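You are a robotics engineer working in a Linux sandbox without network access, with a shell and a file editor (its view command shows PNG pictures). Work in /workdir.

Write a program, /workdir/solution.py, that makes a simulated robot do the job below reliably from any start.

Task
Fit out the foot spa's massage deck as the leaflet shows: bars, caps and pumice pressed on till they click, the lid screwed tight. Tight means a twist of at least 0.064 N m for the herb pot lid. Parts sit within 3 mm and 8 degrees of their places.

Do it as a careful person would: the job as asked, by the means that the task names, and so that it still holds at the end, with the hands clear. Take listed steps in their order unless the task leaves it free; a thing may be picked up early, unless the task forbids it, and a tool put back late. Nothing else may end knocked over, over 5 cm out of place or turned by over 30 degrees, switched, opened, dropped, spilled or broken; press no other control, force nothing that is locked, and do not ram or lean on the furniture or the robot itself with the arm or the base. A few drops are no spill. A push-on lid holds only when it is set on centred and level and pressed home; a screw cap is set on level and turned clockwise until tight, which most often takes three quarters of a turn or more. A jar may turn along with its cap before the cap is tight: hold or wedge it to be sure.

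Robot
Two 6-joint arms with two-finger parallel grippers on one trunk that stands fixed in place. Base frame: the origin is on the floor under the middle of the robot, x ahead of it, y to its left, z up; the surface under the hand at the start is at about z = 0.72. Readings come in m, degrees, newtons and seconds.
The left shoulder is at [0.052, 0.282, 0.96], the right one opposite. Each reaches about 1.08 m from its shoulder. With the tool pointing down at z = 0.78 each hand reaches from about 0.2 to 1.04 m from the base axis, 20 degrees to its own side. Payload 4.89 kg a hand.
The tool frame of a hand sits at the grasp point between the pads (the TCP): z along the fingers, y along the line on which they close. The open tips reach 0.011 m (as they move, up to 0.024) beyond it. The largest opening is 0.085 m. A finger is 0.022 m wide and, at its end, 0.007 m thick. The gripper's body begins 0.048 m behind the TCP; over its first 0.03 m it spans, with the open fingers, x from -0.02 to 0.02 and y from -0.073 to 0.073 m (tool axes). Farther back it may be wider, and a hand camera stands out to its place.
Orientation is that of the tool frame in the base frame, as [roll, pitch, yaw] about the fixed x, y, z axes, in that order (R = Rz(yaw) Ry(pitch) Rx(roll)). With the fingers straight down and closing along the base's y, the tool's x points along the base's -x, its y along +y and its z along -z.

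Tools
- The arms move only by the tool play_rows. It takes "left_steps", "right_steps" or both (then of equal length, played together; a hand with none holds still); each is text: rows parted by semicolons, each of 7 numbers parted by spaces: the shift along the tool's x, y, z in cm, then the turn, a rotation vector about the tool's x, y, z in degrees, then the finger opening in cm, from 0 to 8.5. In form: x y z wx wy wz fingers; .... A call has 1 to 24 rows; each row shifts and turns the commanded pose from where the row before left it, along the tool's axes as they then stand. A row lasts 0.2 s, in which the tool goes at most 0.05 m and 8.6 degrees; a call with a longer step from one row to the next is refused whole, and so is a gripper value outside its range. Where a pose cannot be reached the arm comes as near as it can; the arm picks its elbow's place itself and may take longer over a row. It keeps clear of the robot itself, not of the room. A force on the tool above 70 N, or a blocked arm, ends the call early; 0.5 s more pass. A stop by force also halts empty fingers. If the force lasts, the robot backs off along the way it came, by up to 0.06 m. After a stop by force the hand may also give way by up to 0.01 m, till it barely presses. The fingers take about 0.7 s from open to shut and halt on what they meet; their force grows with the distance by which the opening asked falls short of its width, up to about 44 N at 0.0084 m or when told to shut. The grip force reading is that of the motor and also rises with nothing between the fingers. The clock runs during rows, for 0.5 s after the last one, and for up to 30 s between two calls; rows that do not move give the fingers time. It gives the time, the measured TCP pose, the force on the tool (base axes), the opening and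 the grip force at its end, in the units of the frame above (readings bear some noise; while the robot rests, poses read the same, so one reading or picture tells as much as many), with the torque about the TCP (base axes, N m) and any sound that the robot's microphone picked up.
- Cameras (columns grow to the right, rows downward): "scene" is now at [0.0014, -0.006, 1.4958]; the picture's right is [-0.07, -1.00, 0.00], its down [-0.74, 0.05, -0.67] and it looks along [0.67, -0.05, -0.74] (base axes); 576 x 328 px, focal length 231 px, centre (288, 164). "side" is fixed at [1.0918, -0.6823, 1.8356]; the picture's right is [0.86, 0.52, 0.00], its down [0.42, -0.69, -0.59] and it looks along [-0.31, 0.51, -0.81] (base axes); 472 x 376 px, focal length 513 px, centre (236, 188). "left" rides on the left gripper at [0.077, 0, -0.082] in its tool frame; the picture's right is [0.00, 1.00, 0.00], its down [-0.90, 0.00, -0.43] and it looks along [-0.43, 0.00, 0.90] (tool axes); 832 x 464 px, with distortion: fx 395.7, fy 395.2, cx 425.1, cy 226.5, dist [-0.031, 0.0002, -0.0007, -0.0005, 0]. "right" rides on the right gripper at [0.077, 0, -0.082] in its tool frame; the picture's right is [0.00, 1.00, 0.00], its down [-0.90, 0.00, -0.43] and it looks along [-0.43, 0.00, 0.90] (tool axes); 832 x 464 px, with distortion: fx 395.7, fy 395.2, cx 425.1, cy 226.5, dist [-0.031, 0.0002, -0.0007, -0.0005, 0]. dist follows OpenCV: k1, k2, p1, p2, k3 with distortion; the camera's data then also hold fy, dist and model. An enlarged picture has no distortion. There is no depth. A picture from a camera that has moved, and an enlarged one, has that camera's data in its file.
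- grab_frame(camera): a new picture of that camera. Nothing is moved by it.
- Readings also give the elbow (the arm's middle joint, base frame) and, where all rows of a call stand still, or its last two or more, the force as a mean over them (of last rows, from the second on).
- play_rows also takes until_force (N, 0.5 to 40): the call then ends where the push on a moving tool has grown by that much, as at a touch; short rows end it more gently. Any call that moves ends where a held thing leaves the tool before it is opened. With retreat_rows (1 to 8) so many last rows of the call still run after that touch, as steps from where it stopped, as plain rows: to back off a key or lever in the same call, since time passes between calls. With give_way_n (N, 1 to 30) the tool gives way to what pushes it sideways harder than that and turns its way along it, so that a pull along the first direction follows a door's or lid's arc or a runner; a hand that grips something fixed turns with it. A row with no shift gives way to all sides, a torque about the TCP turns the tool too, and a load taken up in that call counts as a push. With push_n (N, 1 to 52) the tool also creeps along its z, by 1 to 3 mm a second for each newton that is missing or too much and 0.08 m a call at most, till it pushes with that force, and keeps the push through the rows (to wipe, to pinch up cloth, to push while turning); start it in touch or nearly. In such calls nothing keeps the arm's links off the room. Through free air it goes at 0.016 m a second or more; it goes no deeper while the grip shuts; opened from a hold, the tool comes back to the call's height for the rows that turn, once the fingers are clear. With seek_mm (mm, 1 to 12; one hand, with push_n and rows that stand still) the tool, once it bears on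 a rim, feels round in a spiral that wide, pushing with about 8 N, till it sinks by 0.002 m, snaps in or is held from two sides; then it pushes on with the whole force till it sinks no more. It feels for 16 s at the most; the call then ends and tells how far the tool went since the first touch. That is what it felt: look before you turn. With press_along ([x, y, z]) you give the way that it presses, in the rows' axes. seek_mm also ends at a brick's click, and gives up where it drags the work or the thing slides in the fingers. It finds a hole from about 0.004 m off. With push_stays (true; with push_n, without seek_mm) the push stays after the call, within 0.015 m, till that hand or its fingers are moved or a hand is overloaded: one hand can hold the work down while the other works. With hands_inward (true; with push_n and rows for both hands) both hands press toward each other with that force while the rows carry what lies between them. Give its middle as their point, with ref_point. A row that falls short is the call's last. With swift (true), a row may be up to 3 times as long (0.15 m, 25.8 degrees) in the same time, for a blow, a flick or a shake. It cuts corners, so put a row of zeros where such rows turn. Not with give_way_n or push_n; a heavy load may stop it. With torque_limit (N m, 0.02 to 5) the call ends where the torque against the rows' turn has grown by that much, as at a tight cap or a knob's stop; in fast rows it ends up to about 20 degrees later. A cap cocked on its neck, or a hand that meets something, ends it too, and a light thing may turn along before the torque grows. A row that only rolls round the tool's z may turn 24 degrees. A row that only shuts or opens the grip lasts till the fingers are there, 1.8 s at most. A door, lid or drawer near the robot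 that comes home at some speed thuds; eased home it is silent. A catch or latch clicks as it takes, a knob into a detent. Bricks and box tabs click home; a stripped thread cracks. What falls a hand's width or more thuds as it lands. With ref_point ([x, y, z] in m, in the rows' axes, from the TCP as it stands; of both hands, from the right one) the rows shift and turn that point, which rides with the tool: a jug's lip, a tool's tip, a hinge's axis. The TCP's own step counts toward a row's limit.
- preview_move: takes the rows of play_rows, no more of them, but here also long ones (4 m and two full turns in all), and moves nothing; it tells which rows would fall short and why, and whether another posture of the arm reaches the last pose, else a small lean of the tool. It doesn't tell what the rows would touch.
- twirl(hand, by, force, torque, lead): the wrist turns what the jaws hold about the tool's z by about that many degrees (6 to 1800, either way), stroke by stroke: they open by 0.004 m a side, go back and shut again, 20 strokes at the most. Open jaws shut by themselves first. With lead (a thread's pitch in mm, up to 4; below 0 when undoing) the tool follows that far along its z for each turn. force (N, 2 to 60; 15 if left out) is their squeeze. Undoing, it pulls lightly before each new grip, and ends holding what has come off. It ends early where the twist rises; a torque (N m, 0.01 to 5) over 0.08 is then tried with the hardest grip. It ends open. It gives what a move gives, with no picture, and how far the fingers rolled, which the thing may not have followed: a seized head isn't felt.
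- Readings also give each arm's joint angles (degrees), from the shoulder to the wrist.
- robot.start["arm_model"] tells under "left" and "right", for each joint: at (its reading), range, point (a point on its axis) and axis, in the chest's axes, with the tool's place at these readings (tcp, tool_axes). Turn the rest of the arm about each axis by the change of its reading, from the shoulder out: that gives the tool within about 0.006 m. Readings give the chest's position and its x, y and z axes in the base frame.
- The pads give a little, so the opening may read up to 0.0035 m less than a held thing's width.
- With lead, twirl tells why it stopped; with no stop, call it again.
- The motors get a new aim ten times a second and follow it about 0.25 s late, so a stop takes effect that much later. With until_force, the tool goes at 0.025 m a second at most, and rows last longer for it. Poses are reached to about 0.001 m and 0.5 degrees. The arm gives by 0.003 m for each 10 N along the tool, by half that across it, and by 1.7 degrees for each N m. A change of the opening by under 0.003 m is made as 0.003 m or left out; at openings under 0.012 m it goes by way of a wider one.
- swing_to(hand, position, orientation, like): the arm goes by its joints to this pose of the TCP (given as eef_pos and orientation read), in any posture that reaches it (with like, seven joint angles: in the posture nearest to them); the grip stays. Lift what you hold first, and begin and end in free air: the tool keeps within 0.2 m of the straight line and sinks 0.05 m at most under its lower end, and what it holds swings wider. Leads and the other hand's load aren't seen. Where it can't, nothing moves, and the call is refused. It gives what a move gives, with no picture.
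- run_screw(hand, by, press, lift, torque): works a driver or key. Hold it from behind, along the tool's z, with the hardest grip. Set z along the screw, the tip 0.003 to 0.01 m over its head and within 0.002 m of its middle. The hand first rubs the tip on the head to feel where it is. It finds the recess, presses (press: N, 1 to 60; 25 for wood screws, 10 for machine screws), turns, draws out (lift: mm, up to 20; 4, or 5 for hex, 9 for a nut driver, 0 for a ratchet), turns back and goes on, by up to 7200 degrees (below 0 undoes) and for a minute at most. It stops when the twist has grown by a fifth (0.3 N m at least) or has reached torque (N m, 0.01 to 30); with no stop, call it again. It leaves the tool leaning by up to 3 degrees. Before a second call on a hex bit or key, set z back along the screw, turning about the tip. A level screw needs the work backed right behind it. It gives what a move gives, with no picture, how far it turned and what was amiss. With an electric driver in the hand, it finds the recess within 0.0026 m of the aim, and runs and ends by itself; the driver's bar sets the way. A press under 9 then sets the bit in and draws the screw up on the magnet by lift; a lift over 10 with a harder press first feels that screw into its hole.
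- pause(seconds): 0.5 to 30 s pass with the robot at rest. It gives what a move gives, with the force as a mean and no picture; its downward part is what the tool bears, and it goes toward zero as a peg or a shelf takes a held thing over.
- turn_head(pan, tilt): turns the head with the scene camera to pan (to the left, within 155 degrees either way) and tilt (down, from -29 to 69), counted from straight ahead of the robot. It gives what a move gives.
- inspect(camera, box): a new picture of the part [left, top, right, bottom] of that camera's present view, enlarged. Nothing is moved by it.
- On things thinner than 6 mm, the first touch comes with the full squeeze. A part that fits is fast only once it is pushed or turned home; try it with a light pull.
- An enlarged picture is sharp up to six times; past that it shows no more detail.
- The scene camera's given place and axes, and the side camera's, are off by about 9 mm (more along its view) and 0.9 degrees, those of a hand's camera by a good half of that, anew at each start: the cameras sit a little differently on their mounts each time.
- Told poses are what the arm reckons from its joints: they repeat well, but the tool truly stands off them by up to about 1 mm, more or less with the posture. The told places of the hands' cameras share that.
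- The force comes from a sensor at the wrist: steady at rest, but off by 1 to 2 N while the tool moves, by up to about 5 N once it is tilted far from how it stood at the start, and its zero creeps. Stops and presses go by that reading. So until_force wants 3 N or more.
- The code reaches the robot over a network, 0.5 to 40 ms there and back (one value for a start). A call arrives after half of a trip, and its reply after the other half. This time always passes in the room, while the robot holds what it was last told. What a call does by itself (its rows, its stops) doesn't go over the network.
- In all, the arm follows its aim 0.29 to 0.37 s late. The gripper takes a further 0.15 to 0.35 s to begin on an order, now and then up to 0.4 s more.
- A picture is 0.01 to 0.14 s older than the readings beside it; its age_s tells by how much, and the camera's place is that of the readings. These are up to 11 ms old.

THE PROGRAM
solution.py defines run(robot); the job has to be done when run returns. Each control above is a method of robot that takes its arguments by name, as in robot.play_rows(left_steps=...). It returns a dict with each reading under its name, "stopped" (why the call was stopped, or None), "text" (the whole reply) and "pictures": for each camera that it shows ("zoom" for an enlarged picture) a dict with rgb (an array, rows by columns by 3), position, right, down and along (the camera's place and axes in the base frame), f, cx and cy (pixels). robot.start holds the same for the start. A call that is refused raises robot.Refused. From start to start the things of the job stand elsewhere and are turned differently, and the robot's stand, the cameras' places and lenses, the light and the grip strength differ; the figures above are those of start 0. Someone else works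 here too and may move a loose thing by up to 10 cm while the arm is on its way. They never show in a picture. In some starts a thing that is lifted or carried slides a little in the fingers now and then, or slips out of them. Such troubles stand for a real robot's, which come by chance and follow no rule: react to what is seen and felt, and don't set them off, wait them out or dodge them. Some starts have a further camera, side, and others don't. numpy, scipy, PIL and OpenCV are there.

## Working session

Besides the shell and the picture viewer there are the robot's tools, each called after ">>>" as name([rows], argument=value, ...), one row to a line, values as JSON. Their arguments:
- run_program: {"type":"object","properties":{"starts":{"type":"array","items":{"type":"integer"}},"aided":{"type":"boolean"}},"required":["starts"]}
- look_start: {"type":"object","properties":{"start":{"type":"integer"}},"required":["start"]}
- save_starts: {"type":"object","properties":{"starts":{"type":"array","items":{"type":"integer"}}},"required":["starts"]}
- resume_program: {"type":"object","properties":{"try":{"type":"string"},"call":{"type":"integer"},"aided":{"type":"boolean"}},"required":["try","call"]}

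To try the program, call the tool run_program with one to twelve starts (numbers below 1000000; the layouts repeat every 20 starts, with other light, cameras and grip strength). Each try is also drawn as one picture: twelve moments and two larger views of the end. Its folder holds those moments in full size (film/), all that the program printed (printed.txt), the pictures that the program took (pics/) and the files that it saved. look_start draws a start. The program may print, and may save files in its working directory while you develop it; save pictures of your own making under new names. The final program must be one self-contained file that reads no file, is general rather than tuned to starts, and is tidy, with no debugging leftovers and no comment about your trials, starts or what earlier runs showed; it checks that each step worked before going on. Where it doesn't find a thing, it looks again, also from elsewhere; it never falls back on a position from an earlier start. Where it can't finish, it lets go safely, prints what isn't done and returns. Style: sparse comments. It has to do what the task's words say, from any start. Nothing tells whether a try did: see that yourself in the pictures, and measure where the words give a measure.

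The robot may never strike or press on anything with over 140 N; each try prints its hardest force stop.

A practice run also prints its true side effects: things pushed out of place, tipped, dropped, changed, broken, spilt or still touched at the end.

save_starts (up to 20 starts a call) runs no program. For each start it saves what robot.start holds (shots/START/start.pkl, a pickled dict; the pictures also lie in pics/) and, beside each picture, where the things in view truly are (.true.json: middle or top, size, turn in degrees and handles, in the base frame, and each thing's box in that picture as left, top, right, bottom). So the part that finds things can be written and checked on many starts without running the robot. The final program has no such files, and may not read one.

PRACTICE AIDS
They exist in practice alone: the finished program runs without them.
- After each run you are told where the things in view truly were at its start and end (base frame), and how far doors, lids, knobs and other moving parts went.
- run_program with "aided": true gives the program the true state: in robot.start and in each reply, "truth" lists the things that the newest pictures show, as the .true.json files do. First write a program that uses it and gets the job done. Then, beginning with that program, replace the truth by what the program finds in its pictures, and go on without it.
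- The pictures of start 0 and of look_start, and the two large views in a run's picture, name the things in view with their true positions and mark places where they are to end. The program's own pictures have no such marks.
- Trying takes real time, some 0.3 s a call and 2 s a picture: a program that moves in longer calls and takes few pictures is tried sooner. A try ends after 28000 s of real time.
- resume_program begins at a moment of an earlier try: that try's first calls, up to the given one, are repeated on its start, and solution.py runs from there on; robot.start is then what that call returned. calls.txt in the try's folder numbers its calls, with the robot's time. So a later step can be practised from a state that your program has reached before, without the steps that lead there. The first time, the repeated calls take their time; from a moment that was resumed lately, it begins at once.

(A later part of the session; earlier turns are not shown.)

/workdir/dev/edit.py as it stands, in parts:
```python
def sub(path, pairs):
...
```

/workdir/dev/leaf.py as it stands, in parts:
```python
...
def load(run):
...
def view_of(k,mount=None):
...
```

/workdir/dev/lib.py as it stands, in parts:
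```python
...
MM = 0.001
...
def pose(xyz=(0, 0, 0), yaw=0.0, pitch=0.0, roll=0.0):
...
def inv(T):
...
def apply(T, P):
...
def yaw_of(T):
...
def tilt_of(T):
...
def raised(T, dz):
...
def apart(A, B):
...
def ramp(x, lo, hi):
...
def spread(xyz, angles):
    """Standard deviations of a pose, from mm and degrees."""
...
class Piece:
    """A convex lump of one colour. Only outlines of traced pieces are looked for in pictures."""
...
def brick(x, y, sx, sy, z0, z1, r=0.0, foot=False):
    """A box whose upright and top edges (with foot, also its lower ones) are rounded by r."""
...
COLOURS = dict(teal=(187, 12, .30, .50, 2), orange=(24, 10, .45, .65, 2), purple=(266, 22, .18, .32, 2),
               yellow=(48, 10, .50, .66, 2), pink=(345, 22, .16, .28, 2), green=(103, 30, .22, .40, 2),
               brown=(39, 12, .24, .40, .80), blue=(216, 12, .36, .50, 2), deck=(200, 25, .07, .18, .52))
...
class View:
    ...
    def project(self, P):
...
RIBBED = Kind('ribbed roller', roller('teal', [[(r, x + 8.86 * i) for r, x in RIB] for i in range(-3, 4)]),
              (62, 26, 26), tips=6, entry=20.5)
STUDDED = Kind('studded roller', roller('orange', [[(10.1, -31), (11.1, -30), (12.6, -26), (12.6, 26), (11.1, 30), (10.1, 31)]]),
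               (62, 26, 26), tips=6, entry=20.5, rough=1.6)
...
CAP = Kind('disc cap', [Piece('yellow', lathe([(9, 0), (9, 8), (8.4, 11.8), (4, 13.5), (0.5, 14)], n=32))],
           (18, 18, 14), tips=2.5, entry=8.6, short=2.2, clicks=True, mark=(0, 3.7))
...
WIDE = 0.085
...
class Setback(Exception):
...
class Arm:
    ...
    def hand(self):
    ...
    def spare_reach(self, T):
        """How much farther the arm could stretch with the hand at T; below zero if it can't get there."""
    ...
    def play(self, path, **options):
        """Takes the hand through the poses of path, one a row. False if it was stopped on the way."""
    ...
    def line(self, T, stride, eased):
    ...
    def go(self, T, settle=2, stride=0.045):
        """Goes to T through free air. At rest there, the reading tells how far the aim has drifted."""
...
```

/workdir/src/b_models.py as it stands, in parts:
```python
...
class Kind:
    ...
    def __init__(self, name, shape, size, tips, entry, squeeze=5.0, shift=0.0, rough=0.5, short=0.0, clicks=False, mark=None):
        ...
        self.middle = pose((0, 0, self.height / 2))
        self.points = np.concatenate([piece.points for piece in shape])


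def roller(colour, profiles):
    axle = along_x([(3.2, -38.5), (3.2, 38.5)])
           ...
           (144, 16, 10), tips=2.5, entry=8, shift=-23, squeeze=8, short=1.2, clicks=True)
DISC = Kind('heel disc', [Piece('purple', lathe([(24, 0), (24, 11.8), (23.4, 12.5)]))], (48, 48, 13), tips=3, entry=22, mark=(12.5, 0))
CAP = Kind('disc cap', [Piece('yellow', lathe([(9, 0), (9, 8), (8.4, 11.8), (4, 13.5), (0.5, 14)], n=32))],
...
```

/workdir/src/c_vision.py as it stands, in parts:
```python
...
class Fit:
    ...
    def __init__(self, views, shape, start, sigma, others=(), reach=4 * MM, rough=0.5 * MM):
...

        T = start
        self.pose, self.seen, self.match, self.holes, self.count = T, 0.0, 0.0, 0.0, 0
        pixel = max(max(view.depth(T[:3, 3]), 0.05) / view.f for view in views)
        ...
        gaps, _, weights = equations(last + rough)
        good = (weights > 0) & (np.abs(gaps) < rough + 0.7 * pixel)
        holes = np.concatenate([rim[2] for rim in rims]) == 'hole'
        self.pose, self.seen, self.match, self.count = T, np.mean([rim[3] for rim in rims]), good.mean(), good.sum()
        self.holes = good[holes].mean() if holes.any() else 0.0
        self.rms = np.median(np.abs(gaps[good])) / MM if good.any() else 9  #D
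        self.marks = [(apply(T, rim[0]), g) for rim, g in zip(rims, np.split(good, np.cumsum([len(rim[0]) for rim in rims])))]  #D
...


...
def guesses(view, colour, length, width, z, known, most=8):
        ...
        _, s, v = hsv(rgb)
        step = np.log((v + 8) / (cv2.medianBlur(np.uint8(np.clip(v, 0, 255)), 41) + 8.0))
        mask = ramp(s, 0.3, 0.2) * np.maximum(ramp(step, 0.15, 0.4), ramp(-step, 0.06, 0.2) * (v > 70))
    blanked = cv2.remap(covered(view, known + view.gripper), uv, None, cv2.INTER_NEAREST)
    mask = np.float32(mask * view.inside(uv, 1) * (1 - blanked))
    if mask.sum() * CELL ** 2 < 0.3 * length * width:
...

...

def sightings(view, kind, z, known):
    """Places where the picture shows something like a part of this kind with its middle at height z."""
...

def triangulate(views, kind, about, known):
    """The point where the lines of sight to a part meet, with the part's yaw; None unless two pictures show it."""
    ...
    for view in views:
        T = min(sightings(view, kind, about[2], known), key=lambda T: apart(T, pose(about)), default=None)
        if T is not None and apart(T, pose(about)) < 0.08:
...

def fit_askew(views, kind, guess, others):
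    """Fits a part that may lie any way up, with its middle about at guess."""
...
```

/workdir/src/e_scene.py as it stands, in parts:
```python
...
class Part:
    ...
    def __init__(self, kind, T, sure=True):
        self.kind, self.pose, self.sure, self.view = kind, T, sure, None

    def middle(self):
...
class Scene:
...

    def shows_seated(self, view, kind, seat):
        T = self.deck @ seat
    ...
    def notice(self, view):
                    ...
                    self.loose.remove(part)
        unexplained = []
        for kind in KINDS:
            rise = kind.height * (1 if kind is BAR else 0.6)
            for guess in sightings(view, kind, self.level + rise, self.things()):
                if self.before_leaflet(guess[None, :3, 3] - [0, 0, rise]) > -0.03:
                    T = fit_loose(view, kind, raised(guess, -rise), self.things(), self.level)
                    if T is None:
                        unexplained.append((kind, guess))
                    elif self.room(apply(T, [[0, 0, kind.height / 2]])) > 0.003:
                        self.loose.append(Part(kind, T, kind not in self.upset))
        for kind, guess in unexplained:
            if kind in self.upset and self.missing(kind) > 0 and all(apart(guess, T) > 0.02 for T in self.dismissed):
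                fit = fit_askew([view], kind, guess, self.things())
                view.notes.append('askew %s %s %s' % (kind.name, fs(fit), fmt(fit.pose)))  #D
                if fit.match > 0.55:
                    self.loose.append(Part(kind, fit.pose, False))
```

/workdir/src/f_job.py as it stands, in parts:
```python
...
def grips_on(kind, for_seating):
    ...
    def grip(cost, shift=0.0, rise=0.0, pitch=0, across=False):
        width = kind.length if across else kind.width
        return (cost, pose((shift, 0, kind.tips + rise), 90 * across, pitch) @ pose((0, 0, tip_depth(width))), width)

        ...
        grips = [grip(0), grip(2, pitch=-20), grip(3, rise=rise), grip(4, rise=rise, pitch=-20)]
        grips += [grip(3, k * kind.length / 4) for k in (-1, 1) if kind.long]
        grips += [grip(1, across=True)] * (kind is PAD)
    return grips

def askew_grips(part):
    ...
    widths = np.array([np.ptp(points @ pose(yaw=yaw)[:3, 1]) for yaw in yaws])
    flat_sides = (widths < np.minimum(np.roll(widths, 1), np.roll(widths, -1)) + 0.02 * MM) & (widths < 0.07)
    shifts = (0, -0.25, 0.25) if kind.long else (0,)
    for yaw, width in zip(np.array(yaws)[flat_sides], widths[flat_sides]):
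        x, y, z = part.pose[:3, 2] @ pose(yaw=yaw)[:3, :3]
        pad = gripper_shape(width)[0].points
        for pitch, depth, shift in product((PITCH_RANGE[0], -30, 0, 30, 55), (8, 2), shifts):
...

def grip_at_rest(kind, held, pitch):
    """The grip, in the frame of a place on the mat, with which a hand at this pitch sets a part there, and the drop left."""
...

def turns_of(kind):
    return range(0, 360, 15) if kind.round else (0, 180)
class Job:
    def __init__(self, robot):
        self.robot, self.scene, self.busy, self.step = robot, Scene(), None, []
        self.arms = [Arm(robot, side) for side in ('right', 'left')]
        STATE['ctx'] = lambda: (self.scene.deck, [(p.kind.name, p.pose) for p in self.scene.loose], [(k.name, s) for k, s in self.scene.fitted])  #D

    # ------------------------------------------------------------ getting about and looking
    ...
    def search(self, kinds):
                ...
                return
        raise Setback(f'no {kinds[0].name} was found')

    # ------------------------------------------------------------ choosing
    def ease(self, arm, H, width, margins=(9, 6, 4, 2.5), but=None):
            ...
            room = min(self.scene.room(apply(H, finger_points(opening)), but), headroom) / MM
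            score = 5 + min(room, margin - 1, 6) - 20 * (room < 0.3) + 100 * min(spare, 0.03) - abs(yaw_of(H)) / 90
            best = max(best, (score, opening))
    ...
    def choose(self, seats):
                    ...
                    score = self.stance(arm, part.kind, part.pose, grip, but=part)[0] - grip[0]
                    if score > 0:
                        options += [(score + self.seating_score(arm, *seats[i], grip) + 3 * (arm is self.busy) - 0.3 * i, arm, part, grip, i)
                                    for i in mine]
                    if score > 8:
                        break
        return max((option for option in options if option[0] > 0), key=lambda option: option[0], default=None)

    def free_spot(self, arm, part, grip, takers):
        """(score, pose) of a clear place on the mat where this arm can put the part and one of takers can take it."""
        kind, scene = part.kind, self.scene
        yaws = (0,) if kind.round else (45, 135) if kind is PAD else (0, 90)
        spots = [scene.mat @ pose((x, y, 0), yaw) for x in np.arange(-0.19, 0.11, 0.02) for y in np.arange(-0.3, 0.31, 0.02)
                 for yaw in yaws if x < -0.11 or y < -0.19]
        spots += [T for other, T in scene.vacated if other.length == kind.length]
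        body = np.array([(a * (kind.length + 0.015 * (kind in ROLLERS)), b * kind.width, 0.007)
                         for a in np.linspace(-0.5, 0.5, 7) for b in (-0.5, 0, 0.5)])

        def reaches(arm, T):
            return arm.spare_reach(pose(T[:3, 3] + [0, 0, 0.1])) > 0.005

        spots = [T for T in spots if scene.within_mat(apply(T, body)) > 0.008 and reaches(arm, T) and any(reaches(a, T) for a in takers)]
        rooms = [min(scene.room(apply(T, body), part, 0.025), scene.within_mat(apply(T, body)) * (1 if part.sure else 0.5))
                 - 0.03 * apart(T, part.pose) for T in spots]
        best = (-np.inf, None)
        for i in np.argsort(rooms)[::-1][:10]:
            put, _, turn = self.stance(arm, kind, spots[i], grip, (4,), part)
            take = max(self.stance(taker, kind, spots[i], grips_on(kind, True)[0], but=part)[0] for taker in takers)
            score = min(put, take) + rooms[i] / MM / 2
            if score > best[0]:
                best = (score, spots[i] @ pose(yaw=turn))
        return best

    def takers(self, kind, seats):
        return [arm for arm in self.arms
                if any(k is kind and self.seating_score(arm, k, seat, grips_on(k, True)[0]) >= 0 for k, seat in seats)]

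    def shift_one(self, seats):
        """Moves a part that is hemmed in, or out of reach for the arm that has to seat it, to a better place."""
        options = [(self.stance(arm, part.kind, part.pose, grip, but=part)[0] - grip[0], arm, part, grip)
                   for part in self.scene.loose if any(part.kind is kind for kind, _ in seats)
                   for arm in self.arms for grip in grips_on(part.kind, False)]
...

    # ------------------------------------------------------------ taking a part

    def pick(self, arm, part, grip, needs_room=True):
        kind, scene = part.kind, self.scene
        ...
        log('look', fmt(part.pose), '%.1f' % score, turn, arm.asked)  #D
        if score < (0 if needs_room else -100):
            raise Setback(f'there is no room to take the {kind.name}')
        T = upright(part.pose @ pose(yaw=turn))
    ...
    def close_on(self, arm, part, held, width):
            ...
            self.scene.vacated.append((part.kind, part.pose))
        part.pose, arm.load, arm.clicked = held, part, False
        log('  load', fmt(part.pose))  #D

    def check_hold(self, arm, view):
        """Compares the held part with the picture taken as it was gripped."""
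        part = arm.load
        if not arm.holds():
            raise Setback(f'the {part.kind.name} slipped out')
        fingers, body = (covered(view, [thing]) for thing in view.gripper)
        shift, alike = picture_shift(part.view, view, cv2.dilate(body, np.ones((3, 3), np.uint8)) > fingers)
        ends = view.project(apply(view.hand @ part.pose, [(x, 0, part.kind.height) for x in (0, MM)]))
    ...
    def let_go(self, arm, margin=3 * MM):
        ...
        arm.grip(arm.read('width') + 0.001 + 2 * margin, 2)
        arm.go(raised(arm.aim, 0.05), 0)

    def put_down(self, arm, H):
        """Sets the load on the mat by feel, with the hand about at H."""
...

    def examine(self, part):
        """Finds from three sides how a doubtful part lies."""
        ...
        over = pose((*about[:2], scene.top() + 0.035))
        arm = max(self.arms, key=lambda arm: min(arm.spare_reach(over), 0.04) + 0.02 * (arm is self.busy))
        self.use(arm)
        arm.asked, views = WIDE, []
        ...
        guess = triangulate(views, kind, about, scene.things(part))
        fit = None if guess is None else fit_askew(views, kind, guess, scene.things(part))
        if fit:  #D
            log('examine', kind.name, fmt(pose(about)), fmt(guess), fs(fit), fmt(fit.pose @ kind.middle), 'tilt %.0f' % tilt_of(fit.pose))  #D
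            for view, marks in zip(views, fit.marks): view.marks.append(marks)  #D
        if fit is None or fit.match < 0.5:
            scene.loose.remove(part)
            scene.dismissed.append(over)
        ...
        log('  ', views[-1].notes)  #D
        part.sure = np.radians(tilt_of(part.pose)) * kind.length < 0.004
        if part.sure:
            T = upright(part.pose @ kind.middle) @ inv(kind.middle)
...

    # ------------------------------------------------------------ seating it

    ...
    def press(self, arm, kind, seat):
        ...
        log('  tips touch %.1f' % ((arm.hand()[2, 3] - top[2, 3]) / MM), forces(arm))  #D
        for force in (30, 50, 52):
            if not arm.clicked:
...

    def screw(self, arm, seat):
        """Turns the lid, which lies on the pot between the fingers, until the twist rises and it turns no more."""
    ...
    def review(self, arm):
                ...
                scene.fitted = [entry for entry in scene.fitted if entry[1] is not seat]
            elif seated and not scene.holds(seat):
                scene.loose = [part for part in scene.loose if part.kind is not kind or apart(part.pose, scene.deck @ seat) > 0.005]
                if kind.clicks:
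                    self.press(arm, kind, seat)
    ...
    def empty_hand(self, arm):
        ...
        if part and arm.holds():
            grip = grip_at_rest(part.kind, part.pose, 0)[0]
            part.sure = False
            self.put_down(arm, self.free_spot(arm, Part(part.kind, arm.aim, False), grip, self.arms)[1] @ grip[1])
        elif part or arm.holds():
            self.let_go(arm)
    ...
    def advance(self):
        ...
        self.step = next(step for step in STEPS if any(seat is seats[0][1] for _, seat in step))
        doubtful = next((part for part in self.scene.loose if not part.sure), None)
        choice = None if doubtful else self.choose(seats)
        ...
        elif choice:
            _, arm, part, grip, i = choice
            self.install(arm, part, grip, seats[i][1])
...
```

```bash
cd /workdir; cut -c1-200 runs/017_start3/log.txt
```

```text
[  18 c9 #3] right mount (-0.3 -1.8 -5.1 | -0.0 0.5 -0.9) deck (594.8 -50.1 728.6 | 0.0 -0.0 0.1) 0.78
[  27 c10 #3] off aim (-1.7 0.3 -2.0 | -0.1 -0.1 -0.2)
[  46 c19 #7] left mount (-1.1 1.2 -1.9 | -0.3 0.1 0.5) deck (594.1 -50.8 728.1 | 0.0 0.0 -0.1) 0.77
[  59 c22 #7]    ~ stopped in row 11 (left hand): touch
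[  59 c22 #7] touch disc cap (-0.5 0.1 -0.2 | 0.0 -0.2 0.2) F[0.1 0.  1.2] T[-0.06 -0.01  0.05] w0.0 g26
[  62 c23 #7] dragged (-0.2 -19.8 -5.4 | 0.1 0.2 -0.3) F[ 0.   0.8 -0.3] T[-0.11  0.03  0.01] w0.0 g27
[  65 c26 #8] MOVED disc cap [ -0. -20.   0.] [0.2 0.3 0. ]
[  74 c29 #8]    ~ stopped in row 11 (left hand): touch
[  74 c29 #8] touch keeper bar (-0.7 0.2 -0.5 | -0.2 0.0 0.1) F[0.1 0.1 1. ] T[-0.04 -0.01  0.02] w0.0 g28
[  78 c30 #8] dragged (-0.2 19.1 -0.6 | -0.3 0.1 0.1) F[-0.2 -2.   2.6] T[0.01 0.06 0.04] w0.0 g28
[  80 c33 #9] MOVED keeper bar [ 0. 20.  0.] [-0.4  0.  -0. ]
[  89 c36 #9]    ~ stopped in row 11 (left hand): touch
[  89 c36 #9] touch heel disc (-0.2 -0.2 -0.4 | 0.2 0.0 0.1) F[ 0.4 -0.1  2. ] T[-0.02  0.06  0.02] w0.0 g27
[  92 c37 #9] dragged (-16.9 9.1 -0.5 | 0.1 -0.2 0.1) F[ 1.5 -2.1  6. ] T[-0.16 -0.01  0.03] w0.0 g25
[  95 c40 #10] MOVED heel disc [-17.3  10.    0. ] [-0.3 -0.5 -0. ]
[ 104 c43 #11]   survey m0.84 s0.97 r0.11 (595.0 -50.1 728.6 | 0.0 -0.0 0.1)
[ 112 c46 #11]    ~ stopped in row 11 (right hand): touch
[ 112 c46 #11] touch herb block (0.6 -0.1 -0.3 | -0.1 -0.1 -0.4) F[ 0.   0.  -0.3] T[0.01 0.01 0.01] w0.0 g19
[ 116 c47 #11] dragged (0.2 20.0 2.0 | -0.1 -0.1 -0.3) F[ 0.2 -0.1  5.5] T[ 0.04  0.07 -0.01] w0.0 g19
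[ 118 c49 #11] off aim (-0.5 0.2 -2.1 | 0.0 -0.1 -0.0)
[ 120 c51 #12] MOVED herb block [ 0. 20.  0.] [ 0.6 -0.4 -0. ]
[ 128 c54 #12]    ~ stopped in row 11 (right hand): touch
[ 128 c54 #12] touch toe pad (-0.0 0.2 -0.1 | 0.1 0.1 0.2) F[-0.4  0.5 -0.1] T[-0.08 -0.06  0.  ] w0.0 g26
[ 131 c55 #12] dragged (15.9 9.4 -0.5 | -0.0 0.4 0.2) F[-3.6 -1.8  4.1] T[-0.07  0.1  -0.01] w0.0 g25
[ 134 c58 #13] MOVED toe pad [17.3 10.   0. ] [ 1.9  0.4 -0. ]
[ 141 c61 #13]    ~ stopped in row 11 (right hand): touch
[ 141 c61 #13] touch pumice (0.4 0.2 -0.7 | 0.2 -0.1 -0.2) F[1.  0.3 0.2] T[-0.05  0.1   0.01] w0.0 g26
[ 145 c62 #13] dragged (1.2 18.4 -0.8 | -0.1 -0.3 -0.2) F[ 0.6 -3.3  4.3] T[-0.07  0.06  0.01] w0.0 g25
[ 148 c65 #14] MOVED pumice [ 0. 20.  0.] [ 2.2 18.6  0. ]
```

```bash
cd /workdir && cp -r src src_v015 && cat dev/edit.py && grep -h -E "tips touch|press [0-9]" runs/01[15]_start*/log.txt | sed 's/^\[[^]]*\]//' | awk '{if ($1=="press") print $2, $3}' | sort | uniq -c | sort -k2,2n -k3,3n | awk '{printf "%s:%s x%s  ", $2,$3,$1}'; cat > dev/e1.py <<'EOF'
import sys; sys.path.insert(0,'dev')
from edit import sub
sub('src/b_models.py', [
("""        self.points = np.concatenate([piece.points for piece in shape])
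""", """        self.points = np.concatenate([piece.points for piece in shape])
        layers = np.concatenate([self.points * [k, 1, 1] for k in np.linspace(1, 0, 9)])
        self.skin = layers[np.unique((layers / 0.005).round(), axis=0, return_index=True)[1]]
"""),
("""DISC = Kind(""", """BAR_ON_EDGE = [Piece('grey', brick(0, 7.95, 144, 0.1, 0, 10)), Piece('side', brick(0, -0.05, 144, 15.9, 0, 10), False)]
DISC = Kind("""),
])
sub('src/c_vision.py', [
("self.pose, self.seen, self.match, self.holes, self.count = T, 0.0, 0.0, 0.0, 0",
 "self.pose, self.seen, self.match, self.closeness, self.holes, self.count = T, 0.0, 0.0, 0.0, 0.0, 0"),
("""        good = (weights > 0) & (np.abs(gaps) < rough + 0.7 * pixel)
""", """        closeness = (weights > 0) * ramp(np.abs(gaps), rough + 0.7 * pixel, 0)
        good = closeness > 0
"""),
("""        self.holes = good[holes].mean() if holes.any() else 0.0
""", """        self.closeness, self.holes = closeness.mean(), good[holes].mean() if holes.any() else 0.0
"""),
("""        step = np.log((v + 8) / (cv2.medianBlur(np.uint8(np.clip(v, 0, 255)), 41) + 8.0))
        mask = ramp(s, 0.3, 0.2) * np.maximum(ramp(step, 0.15, 0.4), ramp(-step, 0.06, 0.2) * (v > 70))
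""", """        step = np.log((v + 8) / (cv2.medianBlur(np.uint8(np.clip(v, 0, 255)), 41) + 8.0))
        duller = cv2.medianBlur(np.uint8(s * 255), 41) / 255 - s
        mask = ramp(s, 0.3, 0.2) * np.maximum(ramp(step, 0.15, 0.4), (v > 70) * np.maximum(ramp(-step, 0.06, 0.2), ramp(duller, 0.06, 0.15)))
"""),
(("def sightings(", "def triangulate("), '''def sightings(view, kind, z, known, tumbled=False):
    """Places where the picture shows something like a part of this kind with its middle at height z."""
    if kind.colour != 'grey':
        known = [(shape, T) for shape, T in known if shape is not DECK and (shape is kind.shape or not tumbled)]
    elif tumbled:
        known = [([piece for piece in shape if piece.colour not in COLOURS], T) for shape, T in known]
    return guesses(view, kind.colour, kind.length, kind.width, z, known)


'''),
("sightings(view, kind, about[2], known)", "sightings(view, kind, about[2], known, True)"),
(("def fit_askew(", None), '''def fit_askew(views, kind, guess, others, misfit=lambda T: 0):
    """Fits a part that may lie any way up, with its middle about at guess; misfit tells how far a pose is from resting."""
    def fitted(T, reach):
        shape = BAR_ON_EDGE if kind is BAR and T[2, 1] > 0.7 else kind.shape
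        sigma = spread(10, [0.01 if kind in ROLLERS else 2 if kind is BAR else 25, 25, 0.01 if kind.round else 25])
        return Fit(views, shape, T, sigma, others, reach * MM, kind.rough)

    if kind.long:
        angles = product((-8, 0, 8), (-18, 0, 18), (0, 90) if kind is BAR else (0,))
    elif kind.round:
        angles = [(0, 0, 0), (0, 180, 0), *product(range(0, 360, 45), (35, 90, 145), (0,))]
    else:
        angles = [(yaw, *lie) for yaw in range(0, 180, 30) for lie in ((0, 0), (90, 0), (0, 90))]
    fits = sorted((fitted(guess @ pose((0, 0, 0), *turn) @ inv(kind.middle), 10) for turn in angles), key=lambda fit: -fit.count)
    best = max((fitted(fit.pose, 4) for fit in fits[:6]), key=lambda fit: fit.closeness * (fit.seen > 0.4) - 15 * misfit(fit.pose))
    if kind.long:
        return best
    both = best, fitted(fitted(turned_over(kind, best.pose), 8).pose, 3)
    if kind.mark:  #D
        views[-1].notes.append('marks %s' % [(round(mark_seen(views, kind, f.pose), 2), round(f.match, 2), round(tilt_of(f.pose))) for f in both])  #D
    return max(both, key=lambda fit: 3 * fit.match + (mark_seen(views, kind, fit.pose) if kind.mark else fit.pose[2, 2]))
'''),
])
sub('src/e_scene.py', [
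("""        self.kind, self.pose, self.sure, self.view = kind, T, sure, None
""", """        self.kind, self.pose, self.sure = kind, T, sure
        self.view, self.failures = None, 0   # the picture taken as it was gripped; grips that failed where it lies
"""),
("""    def shows_seated(""", '''    def misfit(self, part, T):
        """How far the part at T would float over, or sink into, what is under it."""
        ground = self.level - 0.008 * (self.within_mat((T @ part.kind.middle)[None, :3, 3]) < 0)
        return abs(min(apply(T, part.kind.points)[:, 2].min() - ground, self.room(apply(T, part.kind.skin), part, 0.02)))

    def shows_seated('''),
(("        unexplained = []", None), '''        for kind in KINDS:
            rise = kind.height * (1 if kind is BAR else 0.6)
            for guess in sightings(view, kind, self.level + rise, self.things()):
                if self.before_leaflet(guess[None, :3, 3] - [0, 0, rise]) > -0.03:
                    T = fit_loose(view, kind, raised(guess, -rise), self.things(), self.level)
                    if T is not None and self.room(apply(T, [[0, 0, kind.height / 2]])) > 0.003:
                        self.loose.append(Part(kind, T, kind not in self.upset))
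        for kind in KINDS:
            if kind in self.upset and self.missing(kind) > 0:
                self.suspect(view, kind)

    def suspect(self, view, kind):
        """Notes, for a closer look, where a part that has tumbled seems to lie: on the table or on top of something."""
        stray = 0 if kind.colour == 'grey' else 0.2
        places = [T for rise in (0.01, 0.045) for T in sightings(view, kind, self.level + rise, self.things(), True)
                  if self.within_mat(T[None, :3, 3]) > -stray and self.before_leaflet(T[None, :3, 3]) > -0.02
                  and all(apart(T, other) > 0.02 for other in self.dismissed)]
        fits = [fit_askew([view], kind, T, self.things()) for T in places[:6]]
        view.notes += ['askew %s %s %s' % (kind.name, fs(fit), fmt(fit.pose)) for fit in fits]  #D
        best = max(fits, key=lambda fit: fit.count, default=None)
        if best and best.match > (0.35 if stray and self.within_mat(best.pose[None, :3, 3]) > 0 else 0.55):
            self.loose.append(Part(kind, best.pose, False))
'''),
])
sub('src/f_job.py', [
("        width = kind.length if across else kind.width\n", "        width = np.ptp(kind.points[:, 0]) if across else kind.width\n"),
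("""        grips += [grip(3, k * kind.length / 4) for k in (-1, 1) if kind.long]
        grips += [grip(1, across=True)] * (kind is PAD)
""", """        grips += [grip(12 * abs(k), k * kind.length) for k in (-0.4, -0.25, 0.25, 0.4) if kind.long]
        grips += [grip(1, across=True)] * (kind is PAD or kind in ROLLERS)
"""),
("& (widths < 0.07)", "& (widths < WIDE - 0.006)"),
("""    shifts = (0, -0.25, 0.25) if kind.long else (0,)
    for yaw, width in zip(np.array(yaws)[flat_sides], widths[flat_sides]):
""", """    for yaw, width in zip(np.array(yaws)[flat_sides], widths[flat_sides]):
        shifts = (0, -0.25, 0.25, -0.4, 0.4) if width < kind.length / 2 else (0,)
"""),
(("def grip_at_rest(", "def turns_of("), '''def grip_at_rest(kind, held, pitch=0, roll=0):
    """The grip, in the frame of a place on the mat, with which a hand leaning so sets a part there, and the drop left."""
    lean, width = pose(pitch=pitch, roll=roll), np.ptp(apply(held, kind.points)[:, 1])
    foot = apply(lean @ held, kind.points)[:, 2].min()
    lowest = min(foot, apply(lean, HAND_BODY)[:, 2].min() - 2 * MM)
    return (0, pose(-np.r_[(lean @ held @ kind.middle)[:2, 3], lowest]) @ lean, width), foot - lowest


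'''),
("""        self.arms = [Arm(robot, side) for side in ('right', 'left')]
""", """        self.arms = [Arm(robot, side) for side in ('right', 'left')]
        self.chance = np.random.default_rng(0)   # keeps a remedy that failed from being chosen over and over
"""),
("""        raise Setback(f'no {kinds[0].name} was found')
""", """        self.scene.dismissed = []
        raise Setback(f'no {kinds[0].name} was found')
"""),
("""            score = 5 + min(room, margin - 1, 6) - 20""", """            score = 5 + min(room, (opening - width) / 2 / MM - 1, 6) - 20"""),
(("        options = [(self.stance(arm, part.kind, part.pose, grip, but=part)[0] - grip[0], arm, part, grip)", "    # ------------------------------------------------------------ taking a part"),
'''        parts = [part for part in self.scene.loose if any(part.kind is kind for kind, _ in seats)]
        options = [(self.stance(arm, part.kind, part.pose, grip, but=part)[0], arm, part, grip)
                   for part in parts for arm in self.arms for grip in grips_on(part.kind, False)]
        for score, arm, part, grip in sorted(options, key=lambda option: option[3][0] - option[0]):
            takers = self.takers(part.kind, seats) if score > 0 else []
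            spot = self.free_spot(arm, part, grip, takers)[1] if takers else None
            if spot is not None:
                log('== shift', arm.side, part.kind.name, '%.1f' % score, fmt(part.pose), fmt(grip[1]), '->', fmt(spot))  #D
                self.pick(arm, part, grip)
                return self.put_down(arm, spot @ grip[1])
        self.nudge(self.chance.choice(parts))

'''),
("def pick(self, arm, part, grip, needs_room=True):", "def pick(self, arm, part, grip):"),
("""        if score < (0 if needs_room else -100):
""", """        part.failures += 1
        if score < 0:
"""),
("""        part.pose, arm.load, arm.clicked = held, part, False
""", """        part.pose, part.failures, arm.load, arm.clicked = held, 0, part, False
"""),
("""        arm.go(raised(arm.aim, 0.05), 0)

    def put_down(""", """        between_fingers = np.cross(arm.aim[:3, 1], np.cross((0, 0, 1), arm.aim[:3, 1]))
        arm.go(pose(0.05 * between_fingers) @ arm.aim, 0)

    def put_down("""),
("""        fit = None if guess is None else fit_askew(views, kind, guess, scene.things(part))
""", """        fit = None if guess is None else fit_askew(views, kind, guess, scene.things(part), lambda T: scene.misfit(part, T))
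"""),
("'tilt %.0f' % tilt_of(fit.pose))  #D", "'tilt %.0f misfit %.1f' % (tilt_of(fit.pose), scene.misfit(part, fit.pose) / MM))  #D"),
("""        if fit is None or fit.match < 0.5:
""", """        if fit is None or fit.match < 0.5 or scene.misfit(part, fit.pose) > 0.006:
"""),
("""        part.sure = np.radians(tilt_of(part.pose)) * kind.length < 0.004
""", """        part.sure = tilt_of(part.pose) < 15 and np.ptp(apply(part.pose, kind.points * [1, 1, 0])[:, 2]) < 0.004
"""),
(("            if score > 0:\n                options.append((score - cost", "    # ------------------------------------------------------------ seating it"),
'''            if score > 0:
                options.append((score - cost + 3 * (arm is self.busy) + self.chance.normal(0, 0.3), arm, H, width, opening, wanted))
        if not options:
            return self.nudge(part)
        _, arm, H, width, opening, wanted = max(options, key=lambda option: option[0])
        held = inv(H) @ part.pose
        roll = 45 * (kind is BAR and abs(held[1, 2]) > 0.7)   # a bar that stands on edge is let go leaning, so that it falls flat
        for pitch in dict.fromkeys(np.clip(wanted * (not roll), *PITCH_RANGE).clip(-most, most) for most in (90, 68, 60, 45, 30, 0)):
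            grip, drop = grip_at_rest(kind, held, pitch, roll)
            score, spot = self.free_spot(arm, part, grip, self.arms)
            if score > 0 and drop < 0.01:
                break
        part.failures += 1
        if spot is None:
            raise Setback(f'there is no place to put the {kind.name}')
        log('== right', arm.side, kind.name, fmt(H), 'w %.1f wanted %.0f' % (width / MM, wanted), '->', fmt(spot @ grip[1]), '%.1f' % score)  #D
        self.use(arm)
        arm.asked = opening
        self.travel(arm, H)
        self.close_on(arm, part, held, width)
        self.put_down(arm, spot @ grip[1])

    def nudge(self, part):
        """Slides a part that can't be gripped toward open ground, with the shut fingertips behind it or else on its top."""
        scene, kind, arm = self.scene, part.kind, self.handiest(part.pose)
        skin, heights = apply(part.pose, kind.skin), apply(part.pose, kind.points)[:, 2]
        place = pose((*part.middle()[:2], heights.min()), yaw_of(part.pose))
        least, edge = min(scene.room(skin, part), 0) - 1.5 * MM, min(scene.within_mat(skin), 0.01)
        part.failures, options = 0, []
        for heading, far in product(range(0, 360, 15 if kind.round else 90), (0.015, 0.03, 0.05)):
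            ahead = place @ pose(yaw=heading)
            path = [pose(k * far * ahead[:3, 0]) for k in np.linspace(0, 1, 8)]
            if scene.room(np.concatenate([apply(T, skin) for T in path]), part) < least or scene.within_mat(apply(path[-1], skin)) < edge:
                continue
            gain = max(self.stance(arm, kind, path[-1] @ place, grip, (9, 3), part)[0] for grip in grips_on(kind, False)[::4 if kind.round else 1])
            behind = apply(inv(ahead), skin)[:, 0].min() - 0.015
            for (x, z), turn in product(((behind, 2 * MM), (0, np.ptp(heights))), (0, 90, 180, 270)):
                start = ahead @ pose((x, 0, z + tip_depth(0)), turn)
                end = pose((far + 0.005 * (x < 0)) * ahead[:3, 0]) @ start
                if min(self.ease(arm, H, 0, (0,), part)[0] for H in (start, path[4] @ start, end)) > 0:
                    options.append((gain + 10 * (x < 0) + self.chance.normal(0, 2), start, end, x < 0))
        if not options:
            raise Setback(f'the {kind.name} is out of reach or wedged')
        score, start, end, from_behind = max(options, key=lambda option: option[0])
        log('== nudge', arm.side, kind.name, '%.1f' % score, from_behind, fmt(start), '->', fmt(end))  #D
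        self.use(arm)
        arm.asked, part.sure = 0.0, False
        if from_behind:
            self.travel(arm, start)
            arm.feel(end, 10, 3 * MM)
        else:
            self.travel(arm, raised(start, 0.005))
            arm.play([arm.aim] * 5 + arm.line(raised(end, 0.005), 2 * MM, False), push_n=5)
        arm.aim = arm.hand()
        log('  nudged', fmt(arm.aim), forces(arm))  #D
        part.pose = pose((arm.aim - start)[:3, 3] * [0.7, 0.7, 0]) @ part.pose
        arm.go(raised(arm.aim, 0.04), 0)

'''),
("""        arm = max(self.arms, key=lambda arm: min(arm.spare_reach(over), 0.04) + 0.02 * (arm is self.busy))
""", """        arm = self.handiest(over)
"""),
("""    def examine(self, part):""", '''    def handiest(self, T):
        over = pose((*T[:2, 3], self.scene.level + 0.09))
        return max(self.arms, key=lambda arm: min(arm.spare_reach(over), 0.04) + 0.02 * (arm is self.busy))

    def examine(self, part):'''),
(("        for force in (30, 50, 52):", "    def screw("), '''        gap = 0.0
        for force in (30, 50, 52):
            if not arm.clicked:
                gap = arm.push(force, 6) - top[2, 3]
                log('  press', force, '%.1f' % (gap / MM))  #D
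        home, arm.clicked = arm.clicked or gap < 0.5 * MM, False
        arm.go(raised(arm.aim, 0.03), 0)
        if not home:
            self.scene.loose.append(Part(kind, raised(self.scene.deck @ seat, gap), False))
            raise Setback(f'the {kind.name} did not click')

'''),
("""            elif seated and not scene.holds(seat):
                scene.loose = [part for part in scene.loose if part.kind is not kind or apart(part.pose, scene.deck @ seat) > 0.005]
""", """            elif seated and not scene.holds(seat) and not any(part.kind is kind and apart(part.pose, scene.deck @ seat) < 0.005
                                                              and part.refused for part in scene.loose):
                scene.loose = [part for part in scene.loose if part.kind is not kind or apart(part.pose, scene.deck @ seat) > 0.005]
"""),
("""            grip = grip_at_rest(part.kind, part.pose, 0)[0]
            part.sure = False
            self.put_down(arm, self.free_spot(arm, Part(part.kind, arm.aim, False), grip, self.arms)[1] @ grip[1])
""", """            grip, part.sure = grip_at_rest(part.kind, part.pose)[0], False
            spot = self.free_spot(arm, Part(part.kind, arm.aim, False), grip, self.arms)[1]
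            self.put_down(arm, (self.scene.vacated[-1][1] if spot is None else spot) @ grip[1])
"""),
("""        part = arm.load
        self.empty_hand(arm)
""", """        part = arm.load
        if part:
            scene.dismissed = []
        self.empty_hand(arm)
"""),
(("        doubtful = next((part for part in self.scene.loose if not part.sure), None)", "            _, arm, part, grip, i = choice"),
'''        for part in list(self.scene.loose):
            if not part.sure:
                self.examine(part)
            if part.failures >= 2:
                return self.nudge(part)
            if not part.sure:
                return self.set_right(part)
        choice = self.choose(seats)
        if choice:
'''),
])
EOF
python3 dev/e1.py && python3 build.py
```

```text
def sub(path, pairs):
    s = open(path).read()
    for a, b in pairs:
        if isinstance(a, tuple):
            i = s.index(a[0]); j = s.index(a[1], i) if a[1] else len(s)
            s = s[:i] + b + s[j:]
            continue
        assert s.count(a) == 1, (path, a, s.count(a))
        s = s.replace(a, b)
    open(path, 'w').write(s)
30:-0.3 x3  30:-0.2 x5  30:-0.1 x6  30:-0.0 x6  30:0.1 x7  30:0.2 x8  30:0.3 x9  30:0.4 x9  30:0.5 x1  30:0.6 x2  30:0.7 x1  30:0.9 x1  
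```

```bash
cd /workdir && cat > dev/e2.py <<'EOF'
import sys; sys.path.insert(0,'dev')
from edit import sub
sub('src/f_job.py', [
("""            elif seated and not scene.holds(seat) and not any(part.kind is kind and apart(part.pose, scene.deck @ seat) < 0.005
                                                              and part.refused for part in scene.loose):
""", """            elif seated and not scene.holds(seat) and seat is not self.balked:
"""),
("""        home, arm.clicked = arm.clicked or gap < 0.5 * MM, False
""", """        home, arm.clicked = arm.clicked or gap < 0.6 * kind.short, False
"""),
("""            self.scene.loose.append(Part(kind, raised(self.scene.deck @ seat, gap), False))
""", """            self.balked = seat
            self.scene.loose.append(Part(kind, raised(self.scene.deck @ seat, gap), False))
"""),
("""        self.chance = np.random""", """        self.balked = None                       # a seat whose part would not click and has to come off again
        self.chance = np.random"""),
("""        part.pose, part.failures, arm.load, arm.clicked = held, 0, part, False
""", """        part.pose, part.failures, arm.load, arm.clicked, self.balked = held, 0, part, False, None
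"""),
])
EOF
python3 dev/e2.py && python3 build.py && cat dev/leaf.py && cat > dev/t_stuck.py <<'EOF'
import sys; sys.path.insert(0,'dev')
from t_hover import *
import lib, time
lib.log=lambda *a:print('   ',*a)
class Stop(Exception): pass
def job_at(run,idx,start):
    K=load(run); st=pickle.load(open(f'shots/{start}/start.pkl','rb'))
    class R:
        class Refused(Exception): pass
    R.start=st
    job=Job(R); job.scene=scene_of(K[idx]); job.busy=job.arms[K[idx]['side']=='left']
    for a in job.arms: a.level=job.scene.level
    def use(a): raise Stop
    job.use=use
    return job,K
def attempt(f,*a):
    t=time.time()
    try: f(*a)
    except Stop: pass
    except Setback as e: print('    SETBACK',e)
    print('    %.1fs'%(time.time()-t))
def near(job,kind,xy): return min((p for p in job.scene.loose if p.kind is kind),key=lambda p:np.linalg.norm(p.middle()[:2]-np.array(xy)*MM))
if __name__=='__main__':
    job,K=job_at('runs/015_start1',53,1); print(1); attempt(job.advance); attempt(job.nudge,near(job,RIBBED,(808,94)))
    job,K=job_at('runs/015_start2',33,2); print(2); attempt(job.advance); attempt(job.nudge,near(job,STUDDED,(690,18))); attempt(job.nudge,near(job,STUDDED,(823,-17)))
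    job,K=job_at('runs/015_start3',142,3); print(3); p=near(job,CAP,(573,17)); 
    for ids in ([137,138,139],[142,143,144],[147,148,149],[152,153,154]):
        vs=[view_of(K[i]) for i in ids]; g=triangulate(vs,CAP,p.middle(),job.scene.things(p)); t=time.time()
        f=fit_askew(vs,CAP,g,job.scene.things(p),lambda T:job.scene.misfit(p,T)); print(fs(f),fmt(f.pose@CAP.middle),'%.0f'%tilt_of(f.pose),'%.1f'%(job.scene.misfit(p,f.pose)/MM),'%.1fs'%(time.time()-t))
    p.pose=f.pose; p.sure=False
    for _ in range(3): attempt(job.set_right,p)
    job,K=job_at('runs/015_start4',70,4); print(4); p=near(job,BAR,(500,-95))
    for ids in ([50,51,52],[55,56,57],[65,66,67],[70,71,72]):
        vs=[view_of(K[i]) for i in ids]; g=triangulate(vs,BAR,p.middle(),job.scene.things(p)); t=time.time()
        f=fit_askew(vs,BAR,g,job.scene.things(p),lambda T:job.scene.misfit(p,T)); print(fmt(g),fs(f),fmt(f.pose@BAR.middle),'%.0f'%tilt_of(f.pose),'%.1f'%(job.scene.misfit(p,f.pose)/MM),'%.1fs'%(time.time()-t))
    p.pose=f.pose; p.sure=False
    for _ in range(3): attempt(job.set_right,p)
    attempt(job.nudge,p)
    print(7)
    for i in (61,62,86,87,88):
        job,K=job_at('runs/015_start7',i,7); job.scene.loose=[p for p in job.scene.loose if job.scene.within_mat(p.pose[None,:3,3])>0]
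        v=view_of(K[i]); job.scene.upset={BAR}; n=len(job.scene.loose); t=time.time(); job.scene.suspect(v,BAR); print(i,*v.notes,[fmt(p.pose) for p in job.scene.loose[n:]],'%.1fs'%(time.time()-t),sep='\n   ')
EOF
ls shots | tr '\n' ' '; python3 dev/t_stuck.py
```

```text
import sys,pickle,json; sys.path.insert(0,'dev')
from lib import *
from mont import mont
X0=[705,755,705,555,605,655,655,605,655,705,755,755,555,605,655,705,705,655,655,755]
Y0=[135,185,-15,135,35,35,85,185,135,185,135,35,35,-15,185,85,185,-15,85,135]
DECKS={s:np.array([X0[s]+40,Y0[s]-185,728])*MM for s in range(20)}
def load(run):
    import glob
    K=pickle.load(open(run+'/kept.pkl','rb')); files=sorted(glob.glob(run+'/pics/*_zoom.png'),key=lambda f:int(f.split('/')[-1].split('_')[0]))
    for k,f in zip(K,files): k['file']=f
    return K
def view_of(k,mount=None):
    v=View({**k['pic'],'rgb':cv2.imread(k['file'])[...,::-1]},k['gains'],k['mount'] if mount is None else mount)
    v.gripper.append((gripper_shape(k['width']),v.hand)); return v
if __name__=='__main__':
    out=[]
    for s in range(20):
        d=pickle.load(open(f'shots/{s}/start.pkl','rb')); v=View(d['pictures']['right'],np.ones(3),np.eye(4))
        x,y=np.meshgrid(np.arange(.26,.05,-.0015),np.arange(.33,-.33,-.0015),indexing='ij')
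        q=(np.dstack([x,y,x*0-.008])+DECKS[s]-v.cam[:3,3])@v.cam[:3,:3]; u=q[...,:2]/q[...,2:]; u*=1-.031*(u**2).sum(-1,keepdims=True)
        im=np.uint8(np.clip(v.sample(u*v.f+v.centre),0,255))[...,::-1].copy()
        for xx in(.14,.17,.2): r=int((.26-xx)/.0015); im[r,::3]=(0,0,255)
        im[::3,220]=(0,0,255); cv2.putText(im,str(s),(2,14),0,.5,(0,255,255),1); out.append(im)
    mont(out,'pics/m1.png',4)
    for s in(0,11,5,12):
        K=load(f'runs/007_start{s}'); f=gripper_shape(.0852)
        vs=[view_of(k) for k in K[:6]]; m,D,q=calibrate(vs,pose(DECKS[s]),f)
        sift=cv2.SIFT_create(3000); fe=[sift.detectAndCompute(cv2.cvtColor(np.uint8(np.clip(v.rgb,0,255)),cv2.COLOR_RGB2GRAY),None) for v in vs]; P=[]
        for a,b in((0,4),(0,5),(4,5)):
            for m1,m2 in cv2.BFMatcher().knnMatch(fe[a][1],fe[b][1],k=2):
                if m1.distance<.75*m2.distance:
                    da,db=vs[a].rays(fe[a][0][m1.queryIdx].pt),vs[b].rays(fe[b][0][m1.trainIdx].pt); oa,ob=vs[a].cam[:3,3],vs[b].cam[:3,3]
                    t=np.linalg.lstsq(np.c_[da,-db],ob-oa,rcond=None)[0]
                    if np.linalg.norm(oa+da*t[0]-ob-db*t[1])<.0015: P.append(oa+da*t[0]-DECKS[s])
        P=np.array(P); P=P[(P[:,0]>.13)&(P[:,0]<.4)&(P[:,2]>.005)]
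        c=np.linalg.lstsq(np.c_[np.ones(len(P)),P[:,1:]],P[:,0],rcond=None)[0]; print(s,len(P),c,P.min(0),P.max(0))
0 1 10 11 12 13 14 15 16 17 18 19 2 3 4 5 6 7 8 9 1
    == shift left ribbed roller 9.2 (809.0 94.6 742.8 | 0.0 0.0 166.4) (0.0 0.0 20.0 | 0.0 0.0 90.0) -> (684.9 240.2 729.0 | 0.0 0.0 -90.0)
    0.8s
    == nudge left ribbed roller 24.1 True (861.0 82.0 767.9 | 0.0 0.0 -13.6) -> (841.6 86.7 767.9 | 0.0 0.0 -13.6)
    0.5s
2
    == shift right ribbed roller 10.0 (704.2 -16.6 728.6 | 0.0 0.0 1.4) (0.0 0.0 20.0 | 0.0 0.0 90.0) -> (614.9 -280.9 728.6 | 0.0 0.0 -89.8)
    1.6s
    == nudge right studded roller 25.0 True (743.4 20.2 754.1 | 0.0 0.0 1.4) -> (708.4 19.3 754.1 | 0.0 0.0 1.4)
    0.6s
    == nudge right studded roller 21.8 True (876.5 -16.9 754.1 | 0.0 0.0 -89.9) -> (856.5 -17.0 754.1 | 0.0 0.0 -89.9)
    0.5s
3
m0.74 s0.83 r0.09 (572.6 17.1 751.5 | 0.1 87.1 177.7) 87 0.5 1.6s
m0.71 s0.82 r0.06 (572.4 17.0 751.5 | -0.1 87.3 177.9) 87 0.6 1.5s
m0.78 s0.82 r0.08 (572.7 17.0 751.4 | 0.1 87.5 177.6) 88 0.6 1.5s
m0.73 s0.81 r0.11 (572.4 17.2 751.6 | -0.2 87.5 177.5) 88 0.4 1.5s
    SETBACK the disc cap is out of reach or wedged
    3.8s
    SETBACK the disc cap is out of reach or wedged
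    3.8s
    SETBACK the disc cap is out of reach or wedged
    3.9s
4
(501.0 -97.3 743.9 | 0.0 0.0 90.0) m0.70 s0.80 r0.13 (498.1 -96.3 752.6 | 89.7 -12.9 94.0) 90 0.4 1.5s
(500.1 -95.8 743.5 | 0.0 0.0 90.0) m0.67 s0.78 r0.24 (497.5 -97.9 751.8 | 89.1 -13.2 95.1) 89 1.6 1.5s
(500.3 -95.3 743.8 | 0.0 0.0 90.0) m0.67 s0.79 r0.33 (497.0 -97.7 752.2 | 89.3 -13.6 95.2) 89 1.7 1.6s
(499.9 -95.8 745.2 | 0.0 0.0 90.0) m0.70 s0.79 r0.16 (497.9 -96.7 753.6 | 89.0 -13.8 94.3) 89 0.6 1.6s
    == right left keeper bar (497.9 -96.7 769.4 | 0.0 0.0 -87.0) w 13.4 wanted 49 -> (463.2 -89.9 760.3 | 45.0 0.0 -90.0) 20.2
    1.7s
    == right left keeper bar (497.9 -96.7 769.4 | 0.0 0.0 -87.0) w 13.4 wanted 49 -> (463.2 -89.9 760.3 | 45.0 0.0 -90.0) 20.2
    1.6s
    == right left keeper bar (497.9 -96.7 769.4 | 0.0 0.0 -87.0) w 13.4 wanted 49 -> (463.2 -89.9 760.3 | 45.0 0.0 -90.0) 20.2
    1.7s
    == nudge left keeper bar 13.8 False (497.9 -96.7 802.0 | 0.0 0.0 94.3) -> (448.1 -100.5 802.0 | 0.0 0.0 94.3)
    1.3s
7
61
   askew keeper bar m0.95 s1.00 r0.05 (604.8 -26.4 768.9 | -0.0 1.0 90.0)
   askew keeper bar m0.66 s0.63 r0.05 (624.2 -164.2 741.3 | 83.7 18.3 -25.4)
   askew keeper bar m0.26 s0.87 r0.04 (733.9 -183.3 733.2 | 86.6 -5.4 172.8)
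   askew keeper bar m0.42 s0.84 r0.21 (609.1 -143.7 740.6 | -2.1 -26.5 93.7)
   askew keeper bar m0.80 s0.72 r0.02 (485.8 87.4 802.3 | 95.5 -3.8 86.4)
   askew keeper bar m0.52 s0.95 r0.06 (621.9 -130.2 767.5 | 77.8 28.9 -46.1)
   ['(604.8 -26.4 768.9 | -0.0 1.0 90.0)']
   3.2s
62
   askew keeper bar m0.99 s1.00 r0.05 (605.9 -24.6 771.1 | 0.5 0.2 89.7)
   askew keeper bar m0.99 s1.00 r0.04 (605.8 -24.6 771.2 | 1.0 0.2 89.8)
   askew keeper bar m0.46 s0.74 r0.03 (741.9 205.7 766.5 | -1.7 12.1 78.6)
   ['(605.9 -24.6 771.1 | 0.5 0.2 89.7)']
   2.0s
86
   []
   0.3s
87
   askew keeper bar m0.98 s0.66 r0.05 (605.2 -24.5 772.2 | 1.4 -0.6 89.8)
   askew keeper bar m0.99 s1.00 r0.04 (605.2 -24.6 772.2 | 1.3 -0.8 89.9)
   ['(605.2 -24.6 772.2 | 1.3 -0.8 89.9)']
   1.4s
88
   askew keeper bar m0.96 s0.54 r0.11 (773.7 93.6 773.8 | 90.0 -1.6 89.9)
   askew keeper bar m0.68 s0.63 r0.11 (772.8 0.2 771.6 | 90.1 -0.7 88.4)
   ['(773.7 93.6 773.8 | 90.0 -1.6 89.9)']
   1.2s/workdir/dev/lib.py:283: RuntimeWarning: invalid value encountered in sqrt
  return np.sqrt(0.057 ** 2 - (opening / 2 - 0.0065) ** 2) - 0.0332
```

```bash
cd /workdir && cat > dev/t_edge.py <<'EOF'
import sys; sys.path.insert(0,'dev')
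from t_stuck import *
job,K=job_at('runs/015_start4',70,4); p=near(job,BAR,(500,-95))
vs=[view_of(K[i]) for i in (70,71,72)]
ims=[]
for T in (pose((.502,-.096,.737),92,0,90)@inv(BAR.middle), pose((.502,-.096,.737),-88,0,90)@inv(BAR.middle)):
    f=Fit(vs,BAR_ON_EDGE,T,spread(10,[2,25,25]),job.scene.things(p),4*MM); print(fs(f),f.closeness,f.count,fmt(f.pose@BAR.middle))
g=triangulate(vs,BAR,p.middle(),job.scene.things(p))
f2=fit_askew(vs,BAR,g,job.scene.things(p),lambda T:job.scene.misfit(p,T)); print(fs(f2),f2.closeness,f2.count)
for ff in (f,f2):
  for v,(Pw,g) in zip(vs,ff.marks):
    im=np.uint8(np.clip(v.rgb[...,::-1],0,255)).copy(); c=v.project(np.array([.502,-.096,.737])).astype(int)
    im=cv2.resize(im,None,fx=2,fy=2,interpolation=cv2.INTER_CUBIC)
    for u,o in zip(v.project(Pw),g): cv2.circle(im,(int(u[0]*2+1),int(u[1]*2+1)),1,(0,255,0) if o else (0,0,255),-1)
    ims.append(im[max(2*c[1]-260,0):][:500,max(2*c[0]-300,0):][:,:600])
mont(ims,'pics/m1.png',3)
EOF
python3 dev/t_edge.py
```

```text
m0.96 s0.97 r0.06 0.8746643534072056 522 (501.8 -96.2 736.2 | 88.7 0.1 91.4)
m0.96 s0.97 r0.06 0.8746874853125085 522 (501.8 -96.2 736.2 | 91.3 -0.1 -88.6)
m0.70 s0.79 r0.16 0.5185579597902109 309
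```

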